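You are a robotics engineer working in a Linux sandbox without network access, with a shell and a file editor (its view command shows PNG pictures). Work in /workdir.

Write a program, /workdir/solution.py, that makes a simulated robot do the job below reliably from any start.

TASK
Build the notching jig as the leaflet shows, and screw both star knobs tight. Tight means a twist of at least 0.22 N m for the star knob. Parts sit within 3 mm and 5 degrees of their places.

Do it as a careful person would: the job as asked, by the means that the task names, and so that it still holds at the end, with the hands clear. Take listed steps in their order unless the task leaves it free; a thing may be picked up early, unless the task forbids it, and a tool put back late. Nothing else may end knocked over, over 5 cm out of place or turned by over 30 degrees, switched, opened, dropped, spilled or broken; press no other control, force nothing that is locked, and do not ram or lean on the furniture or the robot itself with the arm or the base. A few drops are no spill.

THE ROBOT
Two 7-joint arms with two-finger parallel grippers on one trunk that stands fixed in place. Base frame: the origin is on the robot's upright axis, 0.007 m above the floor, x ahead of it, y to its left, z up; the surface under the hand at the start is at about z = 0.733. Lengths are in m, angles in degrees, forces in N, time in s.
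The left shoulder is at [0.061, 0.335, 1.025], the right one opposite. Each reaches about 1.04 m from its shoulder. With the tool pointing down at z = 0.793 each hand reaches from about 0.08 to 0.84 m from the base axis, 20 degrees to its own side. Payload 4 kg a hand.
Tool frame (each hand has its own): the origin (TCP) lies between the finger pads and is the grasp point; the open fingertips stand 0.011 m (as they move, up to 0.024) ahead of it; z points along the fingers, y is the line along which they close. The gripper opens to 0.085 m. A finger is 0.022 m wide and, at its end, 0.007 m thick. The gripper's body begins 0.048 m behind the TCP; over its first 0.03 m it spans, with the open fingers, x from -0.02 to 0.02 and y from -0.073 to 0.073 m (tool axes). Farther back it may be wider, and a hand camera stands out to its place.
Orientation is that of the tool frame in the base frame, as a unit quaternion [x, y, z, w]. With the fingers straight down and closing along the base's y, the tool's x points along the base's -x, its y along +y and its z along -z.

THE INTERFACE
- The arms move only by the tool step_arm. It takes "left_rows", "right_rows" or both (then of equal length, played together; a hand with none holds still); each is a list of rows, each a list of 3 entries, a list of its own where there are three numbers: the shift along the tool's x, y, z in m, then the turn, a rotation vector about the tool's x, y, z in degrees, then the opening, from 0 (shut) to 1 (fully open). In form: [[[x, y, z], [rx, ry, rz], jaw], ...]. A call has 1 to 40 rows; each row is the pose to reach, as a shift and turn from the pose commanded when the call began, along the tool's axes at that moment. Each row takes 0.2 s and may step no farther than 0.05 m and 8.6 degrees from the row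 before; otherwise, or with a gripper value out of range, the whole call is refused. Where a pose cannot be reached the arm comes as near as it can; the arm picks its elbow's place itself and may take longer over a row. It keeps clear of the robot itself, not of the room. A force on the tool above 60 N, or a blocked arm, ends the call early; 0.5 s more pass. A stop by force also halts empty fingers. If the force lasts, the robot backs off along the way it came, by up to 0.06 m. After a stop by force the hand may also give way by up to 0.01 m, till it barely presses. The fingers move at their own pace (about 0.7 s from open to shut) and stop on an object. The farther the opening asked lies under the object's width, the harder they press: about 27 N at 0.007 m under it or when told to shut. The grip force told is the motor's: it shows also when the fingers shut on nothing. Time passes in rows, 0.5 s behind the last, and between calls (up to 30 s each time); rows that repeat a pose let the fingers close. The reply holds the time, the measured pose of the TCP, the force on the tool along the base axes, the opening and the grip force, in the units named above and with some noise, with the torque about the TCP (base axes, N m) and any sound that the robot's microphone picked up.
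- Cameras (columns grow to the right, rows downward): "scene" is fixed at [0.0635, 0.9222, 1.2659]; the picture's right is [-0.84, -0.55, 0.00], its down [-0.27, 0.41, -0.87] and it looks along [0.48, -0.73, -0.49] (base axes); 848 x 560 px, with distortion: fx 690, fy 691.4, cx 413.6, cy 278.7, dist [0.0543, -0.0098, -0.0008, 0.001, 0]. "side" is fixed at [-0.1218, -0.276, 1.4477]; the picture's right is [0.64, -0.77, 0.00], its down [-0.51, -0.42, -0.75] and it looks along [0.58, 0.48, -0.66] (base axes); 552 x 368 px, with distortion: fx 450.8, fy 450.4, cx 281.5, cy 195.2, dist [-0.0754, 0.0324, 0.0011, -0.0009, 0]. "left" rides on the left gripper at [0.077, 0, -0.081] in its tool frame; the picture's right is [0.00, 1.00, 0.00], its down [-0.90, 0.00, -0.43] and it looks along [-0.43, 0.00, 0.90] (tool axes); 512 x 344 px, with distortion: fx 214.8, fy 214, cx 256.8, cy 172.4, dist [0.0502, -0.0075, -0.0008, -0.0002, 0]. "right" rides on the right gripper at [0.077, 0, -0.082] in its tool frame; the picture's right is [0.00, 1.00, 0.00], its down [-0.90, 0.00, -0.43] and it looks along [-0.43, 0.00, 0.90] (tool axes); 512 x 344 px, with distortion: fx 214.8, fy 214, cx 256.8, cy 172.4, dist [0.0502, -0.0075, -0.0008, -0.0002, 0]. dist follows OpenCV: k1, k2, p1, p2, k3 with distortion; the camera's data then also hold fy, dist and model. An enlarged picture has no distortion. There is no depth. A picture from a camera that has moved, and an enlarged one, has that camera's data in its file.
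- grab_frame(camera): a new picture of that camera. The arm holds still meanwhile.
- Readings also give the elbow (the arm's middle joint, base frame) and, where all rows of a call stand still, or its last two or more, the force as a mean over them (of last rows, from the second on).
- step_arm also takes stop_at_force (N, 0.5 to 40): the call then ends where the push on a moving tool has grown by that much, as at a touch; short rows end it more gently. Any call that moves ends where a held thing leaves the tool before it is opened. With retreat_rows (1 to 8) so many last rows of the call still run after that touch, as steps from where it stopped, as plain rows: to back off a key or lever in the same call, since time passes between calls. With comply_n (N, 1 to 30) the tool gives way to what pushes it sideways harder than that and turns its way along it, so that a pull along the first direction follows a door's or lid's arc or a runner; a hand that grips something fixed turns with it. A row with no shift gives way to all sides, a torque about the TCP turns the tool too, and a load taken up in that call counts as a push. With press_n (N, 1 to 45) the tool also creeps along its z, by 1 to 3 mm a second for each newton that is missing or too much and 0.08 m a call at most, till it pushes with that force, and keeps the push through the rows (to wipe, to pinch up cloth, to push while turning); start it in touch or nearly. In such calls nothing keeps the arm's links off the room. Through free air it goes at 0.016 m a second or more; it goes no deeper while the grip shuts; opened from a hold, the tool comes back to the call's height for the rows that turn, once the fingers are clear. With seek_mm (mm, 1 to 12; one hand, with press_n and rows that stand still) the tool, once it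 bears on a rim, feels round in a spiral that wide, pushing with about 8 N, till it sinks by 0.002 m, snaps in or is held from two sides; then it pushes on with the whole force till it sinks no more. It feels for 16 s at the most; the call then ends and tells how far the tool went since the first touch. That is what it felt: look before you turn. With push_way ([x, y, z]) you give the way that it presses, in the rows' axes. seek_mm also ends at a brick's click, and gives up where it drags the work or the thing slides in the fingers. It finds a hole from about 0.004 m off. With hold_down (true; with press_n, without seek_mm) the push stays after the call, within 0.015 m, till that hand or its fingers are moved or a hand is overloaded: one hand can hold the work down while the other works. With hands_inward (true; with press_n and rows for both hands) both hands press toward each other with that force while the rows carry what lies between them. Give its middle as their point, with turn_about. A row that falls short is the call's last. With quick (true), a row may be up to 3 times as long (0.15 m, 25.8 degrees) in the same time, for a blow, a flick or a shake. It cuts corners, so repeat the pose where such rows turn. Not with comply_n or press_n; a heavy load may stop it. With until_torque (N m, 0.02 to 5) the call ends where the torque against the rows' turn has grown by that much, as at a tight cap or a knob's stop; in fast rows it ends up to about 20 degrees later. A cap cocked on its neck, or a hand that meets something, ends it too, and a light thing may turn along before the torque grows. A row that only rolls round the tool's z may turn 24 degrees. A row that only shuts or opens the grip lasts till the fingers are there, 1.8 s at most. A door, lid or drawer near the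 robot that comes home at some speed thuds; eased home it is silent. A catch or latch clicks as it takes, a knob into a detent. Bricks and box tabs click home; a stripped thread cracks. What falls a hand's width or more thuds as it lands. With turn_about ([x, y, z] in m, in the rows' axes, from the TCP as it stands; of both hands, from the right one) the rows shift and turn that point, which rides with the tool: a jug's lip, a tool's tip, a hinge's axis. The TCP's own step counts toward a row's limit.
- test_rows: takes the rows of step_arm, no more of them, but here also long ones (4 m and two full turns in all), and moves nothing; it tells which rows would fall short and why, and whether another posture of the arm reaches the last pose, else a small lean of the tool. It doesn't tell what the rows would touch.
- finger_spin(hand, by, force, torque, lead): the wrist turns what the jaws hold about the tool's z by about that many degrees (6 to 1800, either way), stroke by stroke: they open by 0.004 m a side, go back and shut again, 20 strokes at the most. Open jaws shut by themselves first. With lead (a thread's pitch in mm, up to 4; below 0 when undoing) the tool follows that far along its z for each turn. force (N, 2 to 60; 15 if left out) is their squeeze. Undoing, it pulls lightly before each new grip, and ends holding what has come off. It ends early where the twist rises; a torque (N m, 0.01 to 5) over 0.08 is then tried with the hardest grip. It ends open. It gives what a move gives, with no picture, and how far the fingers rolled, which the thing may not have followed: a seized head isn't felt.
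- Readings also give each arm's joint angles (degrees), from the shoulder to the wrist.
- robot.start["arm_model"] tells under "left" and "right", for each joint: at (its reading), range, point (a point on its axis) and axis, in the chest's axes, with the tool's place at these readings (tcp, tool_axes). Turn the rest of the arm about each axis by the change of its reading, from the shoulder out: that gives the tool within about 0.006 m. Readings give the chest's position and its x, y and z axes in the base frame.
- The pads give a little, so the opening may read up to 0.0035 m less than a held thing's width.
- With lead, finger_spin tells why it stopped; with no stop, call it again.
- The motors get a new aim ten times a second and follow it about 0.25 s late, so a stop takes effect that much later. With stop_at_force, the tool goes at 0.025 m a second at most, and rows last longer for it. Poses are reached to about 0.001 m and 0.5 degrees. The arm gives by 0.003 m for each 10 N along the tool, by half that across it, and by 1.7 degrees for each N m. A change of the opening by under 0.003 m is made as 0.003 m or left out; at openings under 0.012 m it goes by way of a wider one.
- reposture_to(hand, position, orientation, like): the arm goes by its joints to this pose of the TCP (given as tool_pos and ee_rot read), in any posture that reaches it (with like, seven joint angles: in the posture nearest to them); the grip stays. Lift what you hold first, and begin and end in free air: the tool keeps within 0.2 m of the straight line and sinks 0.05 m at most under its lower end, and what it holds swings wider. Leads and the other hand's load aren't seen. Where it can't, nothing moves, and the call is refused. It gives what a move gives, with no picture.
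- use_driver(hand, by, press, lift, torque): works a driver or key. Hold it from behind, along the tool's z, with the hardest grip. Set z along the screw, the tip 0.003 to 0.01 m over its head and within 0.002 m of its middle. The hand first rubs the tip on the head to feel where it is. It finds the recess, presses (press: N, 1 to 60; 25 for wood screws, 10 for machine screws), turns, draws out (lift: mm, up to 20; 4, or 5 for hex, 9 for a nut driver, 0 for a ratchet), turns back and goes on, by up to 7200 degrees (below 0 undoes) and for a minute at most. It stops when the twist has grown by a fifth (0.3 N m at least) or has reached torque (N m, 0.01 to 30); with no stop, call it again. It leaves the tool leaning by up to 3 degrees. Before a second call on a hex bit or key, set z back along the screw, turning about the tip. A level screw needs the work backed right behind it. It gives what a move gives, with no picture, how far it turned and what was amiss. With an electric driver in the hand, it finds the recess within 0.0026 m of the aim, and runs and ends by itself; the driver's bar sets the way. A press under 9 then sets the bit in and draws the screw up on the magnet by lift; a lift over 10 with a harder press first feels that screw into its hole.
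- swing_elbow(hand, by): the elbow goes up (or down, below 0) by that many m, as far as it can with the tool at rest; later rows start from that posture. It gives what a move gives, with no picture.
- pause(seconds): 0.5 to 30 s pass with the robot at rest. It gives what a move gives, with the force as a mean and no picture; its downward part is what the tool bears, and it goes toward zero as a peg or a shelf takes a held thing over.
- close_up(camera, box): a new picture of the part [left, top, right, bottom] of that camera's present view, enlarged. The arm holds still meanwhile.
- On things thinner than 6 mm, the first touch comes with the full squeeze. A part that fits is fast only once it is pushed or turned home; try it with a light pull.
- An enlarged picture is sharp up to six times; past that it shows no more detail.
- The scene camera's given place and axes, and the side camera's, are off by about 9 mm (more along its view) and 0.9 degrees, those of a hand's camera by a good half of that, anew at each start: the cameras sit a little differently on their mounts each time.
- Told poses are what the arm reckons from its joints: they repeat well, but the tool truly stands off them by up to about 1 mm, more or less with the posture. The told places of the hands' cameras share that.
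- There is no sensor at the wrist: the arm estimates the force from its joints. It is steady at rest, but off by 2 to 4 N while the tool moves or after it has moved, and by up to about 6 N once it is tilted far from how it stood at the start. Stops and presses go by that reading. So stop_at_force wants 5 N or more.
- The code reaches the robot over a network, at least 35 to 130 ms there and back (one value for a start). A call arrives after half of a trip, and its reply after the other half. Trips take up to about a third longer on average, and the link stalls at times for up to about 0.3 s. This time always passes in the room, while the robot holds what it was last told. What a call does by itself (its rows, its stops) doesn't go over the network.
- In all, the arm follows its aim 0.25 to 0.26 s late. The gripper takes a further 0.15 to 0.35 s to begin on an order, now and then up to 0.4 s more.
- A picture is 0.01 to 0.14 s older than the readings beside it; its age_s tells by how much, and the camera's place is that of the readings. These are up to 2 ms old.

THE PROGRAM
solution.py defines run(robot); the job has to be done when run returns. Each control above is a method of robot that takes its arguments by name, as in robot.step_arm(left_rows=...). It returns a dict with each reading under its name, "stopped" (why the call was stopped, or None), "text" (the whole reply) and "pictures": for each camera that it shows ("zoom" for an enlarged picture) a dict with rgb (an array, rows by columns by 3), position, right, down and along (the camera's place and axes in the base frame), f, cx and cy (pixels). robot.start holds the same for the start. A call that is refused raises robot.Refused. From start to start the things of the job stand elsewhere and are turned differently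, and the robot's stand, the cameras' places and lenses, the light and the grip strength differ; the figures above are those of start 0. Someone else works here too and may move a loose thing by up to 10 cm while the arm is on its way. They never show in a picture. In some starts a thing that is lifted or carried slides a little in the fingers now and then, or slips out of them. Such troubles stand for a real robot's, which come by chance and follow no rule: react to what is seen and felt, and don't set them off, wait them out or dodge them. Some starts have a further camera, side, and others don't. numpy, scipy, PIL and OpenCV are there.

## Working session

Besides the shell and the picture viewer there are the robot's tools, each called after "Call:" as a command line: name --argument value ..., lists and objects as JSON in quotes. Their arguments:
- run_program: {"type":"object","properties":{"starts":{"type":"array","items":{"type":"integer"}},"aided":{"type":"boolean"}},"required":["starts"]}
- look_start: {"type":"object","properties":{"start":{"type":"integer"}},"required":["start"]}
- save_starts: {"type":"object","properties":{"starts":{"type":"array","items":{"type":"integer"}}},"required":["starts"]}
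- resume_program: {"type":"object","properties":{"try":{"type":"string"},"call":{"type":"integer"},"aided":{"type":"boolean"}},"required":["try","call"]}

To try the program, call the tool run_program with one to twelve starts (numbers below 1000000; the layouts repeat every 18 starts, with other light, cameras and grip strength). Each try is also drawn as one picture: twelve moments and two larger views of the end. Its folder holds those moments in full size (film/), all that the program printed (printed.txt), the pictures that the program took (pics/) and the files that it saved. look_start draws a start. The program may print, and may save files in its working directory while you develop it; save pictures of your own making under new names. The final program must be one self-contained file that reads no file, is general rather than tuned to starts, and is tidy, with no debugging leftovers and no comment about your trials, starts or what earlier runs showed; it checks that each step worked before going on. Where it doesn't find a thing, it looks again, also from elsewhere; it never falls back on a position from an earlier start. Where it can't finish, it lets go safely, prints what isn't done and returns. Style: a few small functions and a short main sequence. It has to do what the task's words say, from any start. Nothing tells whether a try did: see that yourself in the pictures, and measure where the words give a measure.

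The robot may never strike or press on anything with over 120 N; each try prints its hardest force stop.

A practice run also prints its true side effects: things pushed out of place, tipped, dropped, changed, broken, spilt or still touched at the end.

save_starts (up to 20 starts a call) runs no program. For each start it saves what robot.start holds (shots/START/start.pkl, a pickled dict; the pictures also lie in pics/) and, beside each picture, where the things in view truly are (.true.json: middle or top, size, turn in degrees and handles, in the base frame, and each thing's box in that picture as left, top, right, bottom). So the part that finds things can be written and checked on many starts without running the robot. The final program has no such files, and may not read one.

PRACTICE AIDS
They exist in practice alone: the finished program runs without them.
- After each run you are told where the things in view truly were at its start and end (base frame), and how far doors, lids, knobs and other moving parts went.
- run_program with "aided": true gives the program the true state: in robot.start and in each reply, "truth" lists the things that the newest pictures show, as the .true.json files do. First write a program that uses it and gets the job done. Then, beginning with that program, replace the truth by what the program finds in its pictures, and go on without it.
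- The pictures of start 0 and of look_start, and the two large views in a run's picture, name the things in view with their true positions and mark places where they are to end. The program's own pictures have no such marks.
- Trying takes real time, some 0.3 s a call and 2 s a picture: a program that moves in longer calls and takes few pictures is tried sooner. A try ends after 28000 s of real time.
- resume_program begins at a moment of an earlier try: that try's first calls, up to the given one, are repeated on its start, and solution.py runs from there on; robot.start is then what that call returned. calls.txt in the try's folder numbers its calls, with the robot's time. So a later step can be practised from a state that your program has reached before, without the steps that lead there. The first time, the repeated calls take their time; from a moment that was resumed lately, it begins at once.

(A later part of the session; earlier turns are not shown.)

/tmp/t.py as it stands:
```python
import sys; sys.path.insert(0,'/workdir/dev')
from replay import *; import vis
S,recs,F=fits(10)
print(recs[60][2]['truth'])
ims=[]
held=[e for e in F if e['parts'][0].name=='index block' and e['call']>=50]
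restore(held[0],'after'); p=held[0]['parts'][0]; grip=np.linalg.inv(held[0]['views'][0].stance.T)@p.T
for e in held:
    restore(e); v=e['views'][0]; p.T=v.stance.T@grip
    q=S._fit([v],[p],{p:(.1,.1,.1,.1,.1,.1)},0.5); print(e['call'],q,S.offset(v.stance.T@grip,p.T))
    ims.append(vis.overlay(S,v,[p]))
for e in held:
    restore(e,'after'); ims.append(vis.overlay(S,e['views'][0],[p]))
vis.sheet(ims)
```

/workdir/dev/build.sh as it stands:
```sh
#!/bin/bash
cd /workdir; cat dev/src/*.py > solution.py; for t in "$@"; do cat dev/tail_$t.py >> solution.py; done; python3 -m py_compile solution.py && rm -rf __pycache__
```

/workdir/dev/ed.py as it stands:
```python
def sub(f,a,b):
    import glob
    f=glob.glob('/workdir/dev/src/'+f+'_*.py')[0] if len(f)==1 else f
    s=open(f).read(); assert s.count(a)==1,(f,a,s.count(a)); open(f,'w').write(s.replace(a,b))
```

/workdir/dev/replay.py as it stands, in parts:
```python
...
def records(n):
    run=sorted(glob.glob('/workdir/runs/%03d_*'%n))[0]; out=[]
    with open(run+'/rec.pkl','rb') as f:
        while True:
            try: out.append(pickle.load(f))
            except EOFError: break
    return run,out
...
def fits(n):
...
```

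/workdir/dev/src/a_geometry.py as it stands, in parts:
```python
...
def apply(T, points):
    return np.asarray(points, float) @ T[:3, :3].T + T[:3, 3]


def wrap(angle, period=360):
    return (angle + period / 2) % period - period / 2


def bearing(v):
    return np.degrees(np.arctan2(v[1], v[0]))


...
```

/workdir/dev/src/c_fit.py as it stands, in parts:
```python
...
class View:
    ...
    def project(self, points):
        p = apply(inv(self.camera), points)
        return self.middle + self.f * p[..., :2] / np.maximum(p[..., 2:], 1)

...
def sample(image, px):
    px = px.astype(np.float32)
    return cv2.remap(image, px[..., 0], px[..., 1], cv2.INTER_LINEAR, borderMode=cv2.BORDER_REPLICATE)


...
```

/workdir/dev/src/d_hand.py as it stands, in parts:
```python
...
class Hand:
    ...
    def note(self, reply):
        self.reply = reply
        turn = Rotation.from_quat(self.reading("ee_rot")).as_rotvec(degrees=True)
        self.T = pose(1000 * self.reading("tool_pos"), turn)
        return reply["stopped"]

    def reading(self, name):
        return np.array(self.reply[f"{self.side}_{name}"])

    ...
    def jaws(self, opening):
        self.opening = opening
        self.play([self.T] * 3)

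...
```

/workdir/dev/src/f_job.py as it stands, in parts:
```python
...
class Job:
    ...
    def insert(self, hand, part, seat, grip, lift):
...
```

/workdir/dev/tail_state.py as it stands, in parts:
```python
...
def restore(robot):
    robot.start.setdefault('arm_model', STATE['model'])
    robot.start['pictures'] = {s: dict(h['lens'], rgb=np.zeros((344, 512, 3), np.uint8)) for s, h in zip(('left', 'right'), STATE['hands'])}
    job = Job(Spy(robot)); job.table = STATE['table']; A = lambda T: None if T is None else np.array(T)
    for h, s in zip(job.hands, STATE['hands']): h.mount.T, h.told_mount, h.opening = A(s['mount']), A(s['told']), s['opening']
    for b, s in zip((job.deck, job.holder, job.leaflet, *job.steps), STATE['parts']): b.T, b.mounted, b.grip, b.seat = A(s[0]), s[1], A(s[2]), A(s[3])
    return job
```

```bash
cd /workdir && head -15 runs/015_start0/printed.txt | cut -c1-150
```

```text
---- 0 0 [-0.26  0.02  0.  ]
touch 2 338.2 [264.4 105.1 834. ] F [2.4, -0.6, 2.1] Tz -0.06 knob [0.264, 0.106, 0.818] -140.0 0 washer [0.266, 0.107, 0.797] 75.0 nd): the force on 
turned 3 339.8 [264.4 105.1 834. ] F [2.09, 0.01, 4.77] Tz -0.07 knob [0.264, 0.106, 0.818] -140.0 0 washer [0.266, 0.107, 0.797] 75.0 
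lifted 4 341.4 [264.5 105.3 837. ] F [1.1, 0.63, -0.86] Tz -0.17 knob [0.264, 0.106, 0.821] -141.0 0 washer [0.265, 0.107, 0.797] 75.0 
undone 6 344.4 [264.2 105.4 836.4] F [2.35, -1.12, -2.05] Tz -0.05 knob [0.264, 0.106, 0.821] -141.0 0 washer [0.265, 0.107, 0.797] 75.0 
---- 0 30 [ 0.07 -0.21 -0.2 ]
touch 9 347.7 [263.8 105.  833.8] F [2.3, -0.2, 0.7] Tz -0.04 knob [0.264, 0.106, 0.818] -141.0 0 washer [0.265, 0.107, 0.797] 75.0 nd): the force on 
turned 10 349.5 [263.7 106.  833.8] F [1.19, 2.82, 5.9] Tz -0.09 knob [0.264, 0.106, 0.818] -171.0 0 washer [0.265, 0.107, 0.797] 75.0 
lifted 11 351.1 [263.8 106.3 835. ] F [1.86, 1.38, -3.12] Tz -0.09 knob [0.264, 0.107, 0.819] -171.0 0 washer [0.265, 0.107, 0.798] 75.0 
undone 14 355.7 [264.5 105.2 835.8] F [1.82, -0.11, -1.61] Tz -0.08 knob [0.264, 0.106, 0.82] -120.0 0 washer [0.265, 0.107, 0.797] 75.0 
---- 0 72 [-0.27 -0.09  0.2 ]
touch 17 359.5 [264.1 104.8 833.8] F [1.2, 0.1, -1.0] Tz -0.18 knob [0.264, 0.105, 0.818] -141.0 0 washer [0.265, 0.106, 0.797] 75.0 nd): the force on
turned 18 362.4 [263.9 106.4 833.5] F [-1.15, 0.19, 4.86] Tz -0.15 knob [0.264, 0.107, 0.818] 147.0 0 washer [0.265, 0.106, 0.797] 75.0 
lifted 19 364.0 [264.4 106.7 834.7] F [1.05, -1.06, -4.17] Tz -0.13 knob [0.264, 0.107, 0.819] 147.0 0 washer [0.266, 0.107, 0.798] 75.0 
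undone 22 369.2 [264.2 104.7 837.8] F [2.11, -0.94, -0.58] Tz -0.08 knob [0.264, 0.105, 0.822] -121.0 0 washer [0.265, 0.106, 0.797] 75.0 
```

```bash
cd /workdir && cat > dev/tail_x.py <<'EOF'
def run(robot):
    job = restore(robot); part = job.knobs[0]; hand = job.hands[0]
    def near(name):
        return min((t for t in hand.reply['truth'] if t['name'] == name), key=lambda t: norm(np.array(t['centre']) * 1000 - hand.T[:3, 3]))
    def tell(tag):
        st = hand.reply['stopped']; tz = [hand.reading('torque')[2]]
        for _ in range(5): hand.note(job.robot.pause(seconds=0.5)); tz.append(hand.reading('torque')[2])
        r = hand.reply; k = near('star knob'); d = near('jig deck')
        print(tag, job.robot.n, 'yaw', round(bearing(hand.T[:, 0]), 1), 'Tz', round(np.mean(tz), 3), round(np.std(tz), 2), 'knob', k['yaw'], 'washer', near('washer')['yaw'], 'deck', d['yaw'], (st or '')[25:60])
    def twist(by, pace=20, **o):
        n = int(abs(by) / pace) + 1
        rows = [[[0, 0, 0], [0, 0, by * k / n], hand.opening / 85] for k in [*range(1, n + 1), n, n]]
        hand.note(job.robot.step_arm(left_rows=rows, turn_about=(part.grip[:3, 3] / 1000).tolist(), **o))
    hand.opening = 54
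    k = near('star knob'); want = wrap(bearing((hand.T @ part.grip)[:, 0]) - k['yaw'], 72)
    twist(want - 72); hand.jaws(0); tell('grip')
    twist(150); tell('150')
    y0 = near('jig deck')['yaw']; after = 0
    for i in range(40):
        twist(6, 1); tell(i)
        after += abs(near('jig deck')['yaw'] - y0) > 1.5
        if after > 2: break
EOF
dev/build.sh log state x
```

```text
(no output)
```

Call:
resume_program --try "014_start0" --call 198 --aided true

```text
start 0: the program ran to its end; ended at 540 s after 43 calls; force stops 0; side effects: index knob0 is still touched; picture: runs/016_start0/film.png
truly, at the start (base frame, m): jig deck middle [0.354, 0.213, 0.77], turned 75.0 degrees; low bridge middle [0.515, 0.539, 0.752], turned -180.0 degrees; dark index block middle [0.508, 0.151, 0.742], turned -172.0 degrees; notched fence middle [0.496, 0.426, 0.764], turned 6.0 degrees; stop block middle [0.562, 0.303, 0.757], turned -140.0 degrees; washer middle [0.553, -0.045, 0.759], turned -109.0 degrees; washer middle [0.535, -0.096, 0.759], turned -109.0 degrees; star knob middle [0.372, -0.166, 0.746], turned -116.0 degrees; star knob middle [0.555, 0.103, 0.746], turned -34.0 degrees; dark wedge middle [0.394, 0.671, 0.777], turned -96.0 degrees; dark wedge middle [0.4, 0.731, 0.777], turned -96.0 degrees; wedge holder middle [0.397, 0.701, 0.748], turned -96.0 degrees; washer holder middle [0.536, -0.094, 0.748], turned -109.0 degrees; leaflet middle [0.778, 0.223, 0.866], turned -92.0 degrees
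truly, at the end (base frame, m): jig deck middle [0.343, 0.203, 0.771], turned 69.0 degrees; low bridge middle [0.515, 0.539, 0.752], turned -180.0 degrees; dark index block middle [0.317, 0.269, 0.757], turned 69.0 degrees; notched fence middle [0.289, 0.224, 0.785], turned 68.0 degrees; stop block middle [0.562, 0.303, 0.757], turned -140.0 degrees; washer middle [0.243, 0.108, 0.798], turned -75.0 degrees; washer middle [0.334, 0.34, 0.797], turned 57.0 degrees; star knob middle [0.244, 0.109, 0.812], turned 18.0 degrees; star knob middle [0.555, 0.103, 0.746], turned -34.0 degrees; washer holder middle [0.536, -0.094, 0.748], turned -109.0 degrees
grip 7 yaw -174.0 Tz -0.158 0.01 knob 168.0 washer -69.0 deck 74.0 
150 13 yaw 43.9 Tz -0.202 0.01 knob 26.0 washer -71.0 deck 72.0 
0 19 yaw 42.2 Tz -0.115 0.01 knob 24.0 washer -72.0 deck 72.0 
1 25 yaw 40.8 Tz -0.033 0.01 knob 23.0 washer -73.0 deck 71.0 
2 31 yaw 39.4 Tz -0.165 0.02 knob 21.0 washer -73.0 deck 70.0 
3 37 yaw 37.9 Tz -0.008 0.01 knob 19.0 washer -74.0 deck 69.0 
4 43 yaw 36.5 Tz -0.02 0.01 knob 18.0 washer -75.0 deck 69.0
```

```bash
cd /workdir && grep step runs/016_start0/log.txt | cut -c1-200 | head -6; sed -i 's/twist(want - 72)/twist(want - 216)/' dev/tail_x.py; dev/build.sh log state x
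```

```text
   #1 t=486.9 step l 8r [0 0 0] [   0.     0.  -106.9] {'turn_about': [0.00029785719999999996, -0.0012532485, 0.029366705400000002]} -> [263.3 107.4 829. ] F [0.3, -1.1, -0.5] Tz -0.06 w 54.5 0.1 q [4
   #2 t=488.7 step l 3r [-0.  0.  0.] [ 0. -0. -0.]  -> [262.9 107.7 829.2] F [1.5, -2.5, -1.7] Tz -0.15 w 36.9 26.8 q [47, 21, 0, 131, 0, 27, 126]  
   #8 t=498.0 step l 10r [0 0 0] [  0.   0. 150.] {'turn_about': [0.00029785719999999996, -0.0012532485, 0.029366705400000002]} -> [261.4 105.9 828.3] F [3.2, 0.1, -0.3] Tz -0.19 w 36.9 26.8 q [9, 96,
   #14 t=505.1 step l 9r [0 0 0] [0. 0. 6.] {'turn_about': [0.00029785719999999996, -0.0012532485, 0.029366705400000002]} -> [258.9 106.  828.5] F [3.7, 0.4, 1.3] Tz -0.09 w 36.9 26.9 q [10, 96, -121,
   #20 t=512.9 step l 9r [0 0 0] [0. 0. 6.] {'turn_about': [0.00029785719999999996, -0.0012532485, 0.029366705400000002]} -> [254.4 106.5 828.5] F [2.7, -0.6, 0.9] Tz -0.06 w 36.9 26.8 q [10, 95, -121
   #26 t=520.0 step l 9r [0 0 0] [0. 0. 6.] {'turn_about': [0.00029785719999999996, -0.0012532485, 0.029366705400000002]} -> [251.4 107.2 829.9] F [3.6, 0.9, -1.6] Tz -0.2 w 36.9 26.5 q [11, 95, -121,
```

Call:
resume_program --try "014_start0" --call 198 --aided true

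```text
start 0: the program ran to its end; ended at 715 s after 175 calls; force stops 0; side effects: index knob0 is still touched; picture: runs/017_start0/film.png
truly, at the start (base frame, m): jig deck middle [0.354, 0.213, 0.77], turned 75.0 degrees; low bridge middle [0.515, 0.539, 0.752], turned -180.0 degrees; dark index block middle [0.508, 0.151, 0.742], turned -172.0 degrees; notched fence middle [0.496, 0.426, 0.764], turned 6.0 degrees; stop block middle [0.562, 0.303, 0.757], turned -140.0 degrees; washer middle [0.553, -0.045, 0.759], turned -109.0 degrees; washer middle [0.535, -0.096, 0.759], turned -109.0 degrees; star knob middle [0.372, -0.166, 0.746], turned -116.0 degrees; star knob middle [0.555, 0.103, 0.746], turned -34.0 degrees; dark wedge middle [0.394, 0.671, 0.777], turned -96.0 degrees; dark wedge middle [0.4, 0.731, 0.777], turned -96.0 degrees; wedge holder middle [0.397, 0.701, 0.748], turned -96.0 degrees; washer holder middle [0.536, -0.094, 0.748], turned -109.0 degrees; leaflet middle [0.778, 0.223, 0.866], turned -92.0 degrees
truly, at the end (base frame, m): jig deck middle [0.351, 0.203, 0.77], turned 68.0 degrees; low bridge middle [0.515, 0.539, 0.752], turned -180.0 degrees; dark index block middle [0.326, 0.27, 0.757], turned 68.0 degrees; notched fence middle [0.297, 0.225, 0.785], turned 68.0 degrees; stop block middle [0.562, 0.303, 0.757], turned -140.0 degrees; washer middle [0.249, 0.11, 0.798], turned -76.0 degrees; washer middle [0.345, 0.34, 0.797], turned 56.0 degrees; star knob middle [0.249, 0.109, 0.812], turned -124.0 degrees; star knob middle [0.555, 0.103, 0.746], turned -34.0 degrees; washer holder middle [0.536, -0.094, 0.748], turned -109.0 degrees
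grip 7 yaw -30.0 Tz -0.192 0.0 knob 168.0 washer -69.0 deck 74.0 
150 13 yaw -180.0 Tz -0.17 0.01 knob 18.0 washer -71.0 deck 72.0 
0 19 yaw 173.9 Tz -0.105 0.0 knob 12.0 washer -71.0 deck 72.0 
1 25 yaw 167.8 Tz -0.077 0.0 knob 6.0 washer -71.0 deck 72.0 
2 31 yaw 161.8 Tz -0.093 0.0 knob 0.0 washer -71.0 deck 72.0 
3 37 yaw 155.9 Tz -0.065 0.01 knob -6.0 washer -71.0 deck 72.0 
4 43 yaw 149.9 Tz 0.015 0.0 knob -12.0 washer -71.0 deck 72.0 
5 49 yaw 144.0 Tz -0.113 0.01 knob -18.0 washer -71.0 deck 72.0 
6 55 yaw 138.1 Tz -0.108 0.01 knob -24.0 washer -71.0 deck 72.0 
7 61 yaw 131.8 Tz -0.093 0.0 knob -30.0 washer -71.0 deck 72.0 
8 67 yaw 125.7 Tz -0.197 0.0 knob -36.0 washer -71.0 deck 72.0 
9 73 yaw 120.1 Tz -0.103 0.0 knob -42.0 washer -71.0 deck 72.0 
10 79 yaw 114.0 Tz -0.123 0.0 knob -48.0 washer -71.0 deck 72.0 
11 85 yaw 108.1 Tz -0.03 0.01 knob -54.0 washer -71.0 deck 72.0 
12 91 yaw 102.2 Tz -0.003 0.0 knob -60.0 washer -71.0 deck 72.0 
13 97 yaw 96.2 Tz -0.153 0.01 knob -66.0 washer -71.0 deck 72.0 
14 103 yaw 90.2 Tz -0.035 0.01 knob -72.0 washer -71.0 deck 72.0 
15 109 yaw 83.8 Tz -0.055 0.0 knob -78.0 washer -71.0 deck 72.0 
16 115 yaw 78.2 Tz -0.04 0.01 knob -84.0 washer -71.0 deck 72.0 
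17 121 yaw 71.9 Tz -0.207 0.0 knob -90.0 washer -71.0 deck 72.0 
18 127 yaw 65.9 Tz -0.117 0.01 knob -96.0 washer -71.0 deck 72.0 
19 133 yaw 59.9 Tz -0.143 0.01 knob -102.0 washer -71.0 deck 72.0 
20 139 yaw 53.9 Tz -0.113 0.06 knob -108.0 washer -71.0 deck 72.0 
21 145 yaw 47.9 Tz 0.0 0.1 knob -114.0 washer -71.0 deck 72.0 
22 151 yaw 43.3 Tz -0.142 0.15 knob -118.0 washer -72.0 deck 71.0 
23 157 yaw 42.5 Tz -0.08 0.11 knob -119.0 washer -73.0 deck 71.0 
24 163 yaw 40.8 Tz -0.063 0.11 knob -121.0 washer -74.0 deck 70.0 
25 169 yaw 39.3 Tz 0.032 0.13 knob -122.0 washer -75.0 deck 69.0 
26 175 yaw 37.8 Tz -0.07 0.13 knob -124.0 washer -76.0 deck 68.0
```

```bash
cd /workdir && python3 - <<'EOF'
import sys; sys.path.insert(0,'dev')
from ed import sub
sub('dev/tail_x.py',"twist(want - 216); hand.jaws(0); tell('grip')\n    twist(150); tell('150')","twist(want - 288); hand.jaws(0); tell('grip')\n    twist(216); tell('216'); hand.jaws(50); twist(-216); hand.jaws(0); twist(40)")
sub('dev/tail_x.py',"after > 2","after > 11")
sub('dev/tail_x.py',"twist(6, 1)","twist(4, 1)")
sub('dev/tail_x.py',"range(5)","range(1)")
sub('dev/tail_x.py',"'washer', near('washer')['yaw'], 'deck', d['yaw'],","'wash', near('washer')['yaw'], 'deck', d['yaw'], hand.reading('joint angles')[[2,6]],")
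EOF
dev/build.sh log state x
```

```text
(no output)
```

Call:
resume_program --try "014_start0" --call 198 --aided true

```text
start 0: the program ran to its end; ended at 569 s after 49 calls; force stops 0; side effects: index knob0 is still touched; picture: runs/018_start0/film.png
truly, at the start (base frame, m): jig deck middle [0.354, 0.213, 0.77], turned 75.0 degrees; low bridge middle [0.515, 0.539, 0.752], turned -180.0 degrees; dark index block middle [0.508, 0.151, 0.742], turned -172.0 degrees; notched fence middle [0.496, 0.426, 0.764], turned 6.0 degrees; stop block middle [0.562, 0.303, 0.757], turned -140.0 degrees; washer middle [0.553, -0.045, 0.759], turned -109.0 degrees; washer middle [0.535, -0.096, 0.759], turned -109.0 degrees; star knob middle [0.372, -0.166, 0.746], turned -116.0 degrees; star knob middle [0.555, 0.103, 0.746], turned -34.0 degrees; dark wedge middle [0.394, 0.671, 0.777], turned -96.0 degrees; dark wedge middle [0.4, 0.731, 0.777], turned -96.0 degrees; wedge holder middle [0.397, 0.701, 0.748], turned -96.0 degrees; washer holder middle [0.536, -0.094, 0.748], turned -109.0 degrees; leaflet middle [0.778, 0.223, 0.866], turned -92.0 degrees
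truly, at the end (base frame, m): jig deck middle [0.4, 0.128, 0.77], turned 33.0 degrees; low bridge middle [0.515, 0.539, 0.752], turned -180.0 degrees; dark index block middle [0.417, 0.196, 0.756], turned 33.0 degrees; notched fence middle [0.368, 0.176, 0.784], turned 33.0 degrees; stop block middle [0.562, 0.303, 0.757], turned -140.0 degrees; washer middle [0.263, 0.109, 0.797], turned -111.0 degrees; washer middle [0.472, 0.245, 0.797], turned 21.0 degrees; star knob middle [0.262, 0.108, 0.811], turned -167.0 degrees; star knob middle [0.555, 0.102, 0.746], turned -34.0 degrees; washer holder middle [0.536, -0.094, 0.748], turned -109.0 degrees
grip 3 yaw 41.8 Tz -0.085 0.0 knob 168.0 wash -70.0 deck 74.0 [ 69.7 -32.1] 
216 5 yaw -174.0 Tz -0.075 0.02 knob -48.0 wash -70.0 deck 73.0 [-77.9  59. ] 
0 11 yaw -2.1 Tz -0.09 0.0 knob -92.0 wash -71.0 deck 73.0 [57.8  2.5] 
1 13 yaw -6.0 Tz -0.005 0.0 knob -96.0 wash -71.0 deck 73.0 [56.5  5.4] 
2 15 yaw -10.0 Tz -0.015 0.0 knob -100.0 wash -71.0 deck 73.0 [55.4  8. ] 
3 17 yaw -14.0 Tz -0.105 0.0 knob -104.0 wash -71.0 deck 73.0 [54.  11.1] 
4 19 yaw -17.9 Tz -0.17 0.01 knob -108.0 wash -71.0 deck 73.0 [52.7 14.1] 
5 21 yaw -21.9 Tz -0.165 0.02 knob -112.0 wash -71.0 deck 73.0 [52.7 18.1] 
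6 23 yaw -26.0 Tz 0.015 0.0 knob -116.0 wash -71.0 deck 73.0 [51.4 21.1] 
7 25 yaw -29.8 Tz 0.03 0.06 knob -120.0 wash -72.0 deck 72.0 [50.2 23.7] 
8 27 yaw -34.0 Tz 0.065 0.08 knob -124.0 wash -73.0 deck 71.0 [48.9 26.7] 
9 29 yaw -37.9 Tz 0.02 0.04 knob -128.0 wash -74.0 deck 70.0 [47.7 29.5] 
10 31 yaw -42.1 Tz -0.07 0.08 knob -132.0 wash -77.0 deck 66.0 [46.3 32.4] 
11 33 yaw -46.0 Tz -0.11 0.14 knob -136.0 wash -81.0 deck 63.0 [44.9 35.6] 
12 35 yaw -50.1 Tz -0.195 0.16 knob -140.0 wash -84.0 deck 60.0 [43.5 38.6] 
13 37 yaw -54.3 Tz -0.115 0.12 knob -144.0 wash -88.0 deck 56.0 [42.1 41.7] 
14 39 yaw -58.1 Tz -0.085 0.03 knob -148.0 wash -92.0 deck 52.0 [40.8 44.6] 
15 41 yaw -62.1 Tz -0.285 0.08 knob -152.0 wash -95.0 deck 48.0 [41.3 48.7] 
16 43 yaw -66.0 Tz -0.07 0.08 knob -155.0 wash -99.0 deck 45.0 [40.  51.7] 
17 45 yaw -69.8 Tz -0.005 0.06 knob -159.0 wash -103.0 deck 41.0 [38.8 54.4] 
18 47 yaw -73.9 Tz -0.055 0.0 knob -163.0 wash -107.0 deck 37.0 [37.5 57.3] 
19 49 yaw -78.2 Tz -0.115 0.03 knob -167.0 wash -111.0 deck 33.0 [36.1 60.4]
```

```bash
cd /workdir && python3 - <<'EOF'
import sys; sys.path.insert(0,'/workdir/dev')
from replay import *
for n,idx in ((14,(26,28,30,32,34)),(18,(1,2,4,6,7,9))):
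    run,recs=records(n)
    for i in idx:
        r=recs[i][2]; print(n,i,recs[i][0],r['left_joint angles'],r['left_elbow'],r['left_tool_pos'])
run,recs=records(18)
print([ (r['left_torque'][2]) for k,_,r in recs[20:] ])
EOF
```

```text
14 26 step_arm [31.7, 22.9, -20.4, 128.8, 15.7, 31.1, -13.5] [0.2012, 0.2501, 1.4131] [0.2645, 0.105, 0.834]
14 28 finger_spin [1.7, 40.7, -67.3, 128.1, 53.6, 48.6, 126.0] [0.3301, 0.3309, 1.3479] [0.2645, 0.1042, 0.8324]
14 30 finger_spin [-2.0, 48.9, -77.0, 128.9, 61.4, 56.6, 167.5] [0.3721, 0.3508, 1.3059] [0.2646, 0.105, 0.8303]
14 32 finger_spin [-1.9, 48.9, -76.9, 129.2, 61.9, 56.5, 166.9] [0.3721, 0.3508, 1.3059] [0.2643, 0.106, 0.8289]
14 34 finger_spin [13.0, 29.4, -45.9, 129.7, 38.8, 34.8, 64.8] [0.2589, 0.292, 1.3941] [0.2643, 0.1068, 0.8291]
18 1 step_arm [96.4, 36.4, 69.7, 132.5, -51.4, 45.7, -32.0] [0.041, 0.0758, 1.3601] [0.2635, 0.1055, 0.8286]
18 2 step_arm [96.4, 36.3, 69.7, 132.4, -51.3, 45.7, -32.1] [0.041, 0.0758, 1.3601] [0.2639, 0.1051, 0.8291]
18 4 step_arm [-2.0, 50.0, -77.9, 129.3, 62.6, 58.0, 59.0] [0.3779, 0.3509, 1.3001] [0.2643, 0.1082, 0.8282]
18 6 step_arm [-1.9, 49.9, -77.9, 129.3, 62.5, 58.0, 59.0] [0.3779, 0.3509, 1.3001] [0.2635, 0.1077, 0.8286]
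18 7 step_arm [96.5, 36.4, 69.8, 132.4, -51.3, 45.7, -32.3] [0.041, 0.0763, 1.3601] [0.2637, 0.1052, 0.8287]
18 9 step_arm [90.9, 30.7, 59.1, 132.3, -44.4, 39.1, -0.7] [0.0651, 0.1101, 1.3841] [0.2626, 0.1052, 0.8286]
[-0.15, -0.18, 0.02, 0.01, -0.03, 0.09, -0.01, 0.14, 0.06, -0.02, 0.01, -0.15, 0.03, -0.25, -0.04, -0.35, 0.0, -0.23, -0.05, -0.12, -0.21, -0.36, 0.01, -0.15, -0.06, 0.05, -0.05, -0.06, -0.09, -0.14]
```

```bash
cd /workdir && cat > /tmp/k.py <<'EOF'
import sys; sys.path.insert(0,'/workdir/dev')
from replay import *; import vis, cv2
S,recs,F=fits(13)
# kerf line position / width, crease position
for e in F:
    if e['parts'][0].name=='deck' and e['call'] in range(55,62):
        restore(e,'after'); d=e['parts'][0]; v=e['views'][1]
        xs=np.arange(-6,6,0.1); ys=np.arange(0,60,1.0)
        P=np.stack(np.broadcast_arrays(xs[None],ys[:,None],20.0),-1)
        g=S.sample(v.rgb,v.project(S.apply(d.T,P))).mean((0,2)); gr=np.gradient(g)
        print(e['call'],xs[gr.argmin()],xs[gr.argmax()],g.min(),g.max())
EOF
python3 /tmp/k.py; cat shots/0/pics/000_scene.true.json | head -c 600; ls shots/0/pics
```

```text
TROUBLE the deck is not where it was expected 207
57 -0.5000000000000195 0.39999999999997726 44.842384 134.95638
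61 -0.6000000000000192 0.2999999999999776 47.63833 128.38773
{"time_s": 0.0, "things": [{"name": "jig deck", "centre": [0.354, 0.213, 0.77], "size": [0.3, 0.17, 0.073], "yaw": 75.0, "tilt": 0, "foot_top_z": [0.733, 0.806], "box": [388, 283, 639, 438]}, {"name": "low bridge", "centre": [0.515, 0.539, 0.752], "size": [0.3, 0.018, 0.038], "yaw": -180.0, "tilt": 0, "foot_top_z": [0.733, 0.771], "box": [146, 390, 367, 525]}, {"name": "dark index block", "centre": [0.508, 0.151, 0.742], "size": [0.006, 0.04, 0.018], "yaw": -172.0, "tilt": 0, "foot_top_z": [0.733, 0.751], "box": [433, 287, 447, 310]}, {"name": "notched fence", "centre": [0.496, 0.426, 0.764], 000_left.json
000_left.png
000_left.true.json
000_right.json
000_right.png
000_right.true.json
000_scene.json
000_scene.png
000_scene.true.json
000_side.json
000_side.png
000_side.true.json
```

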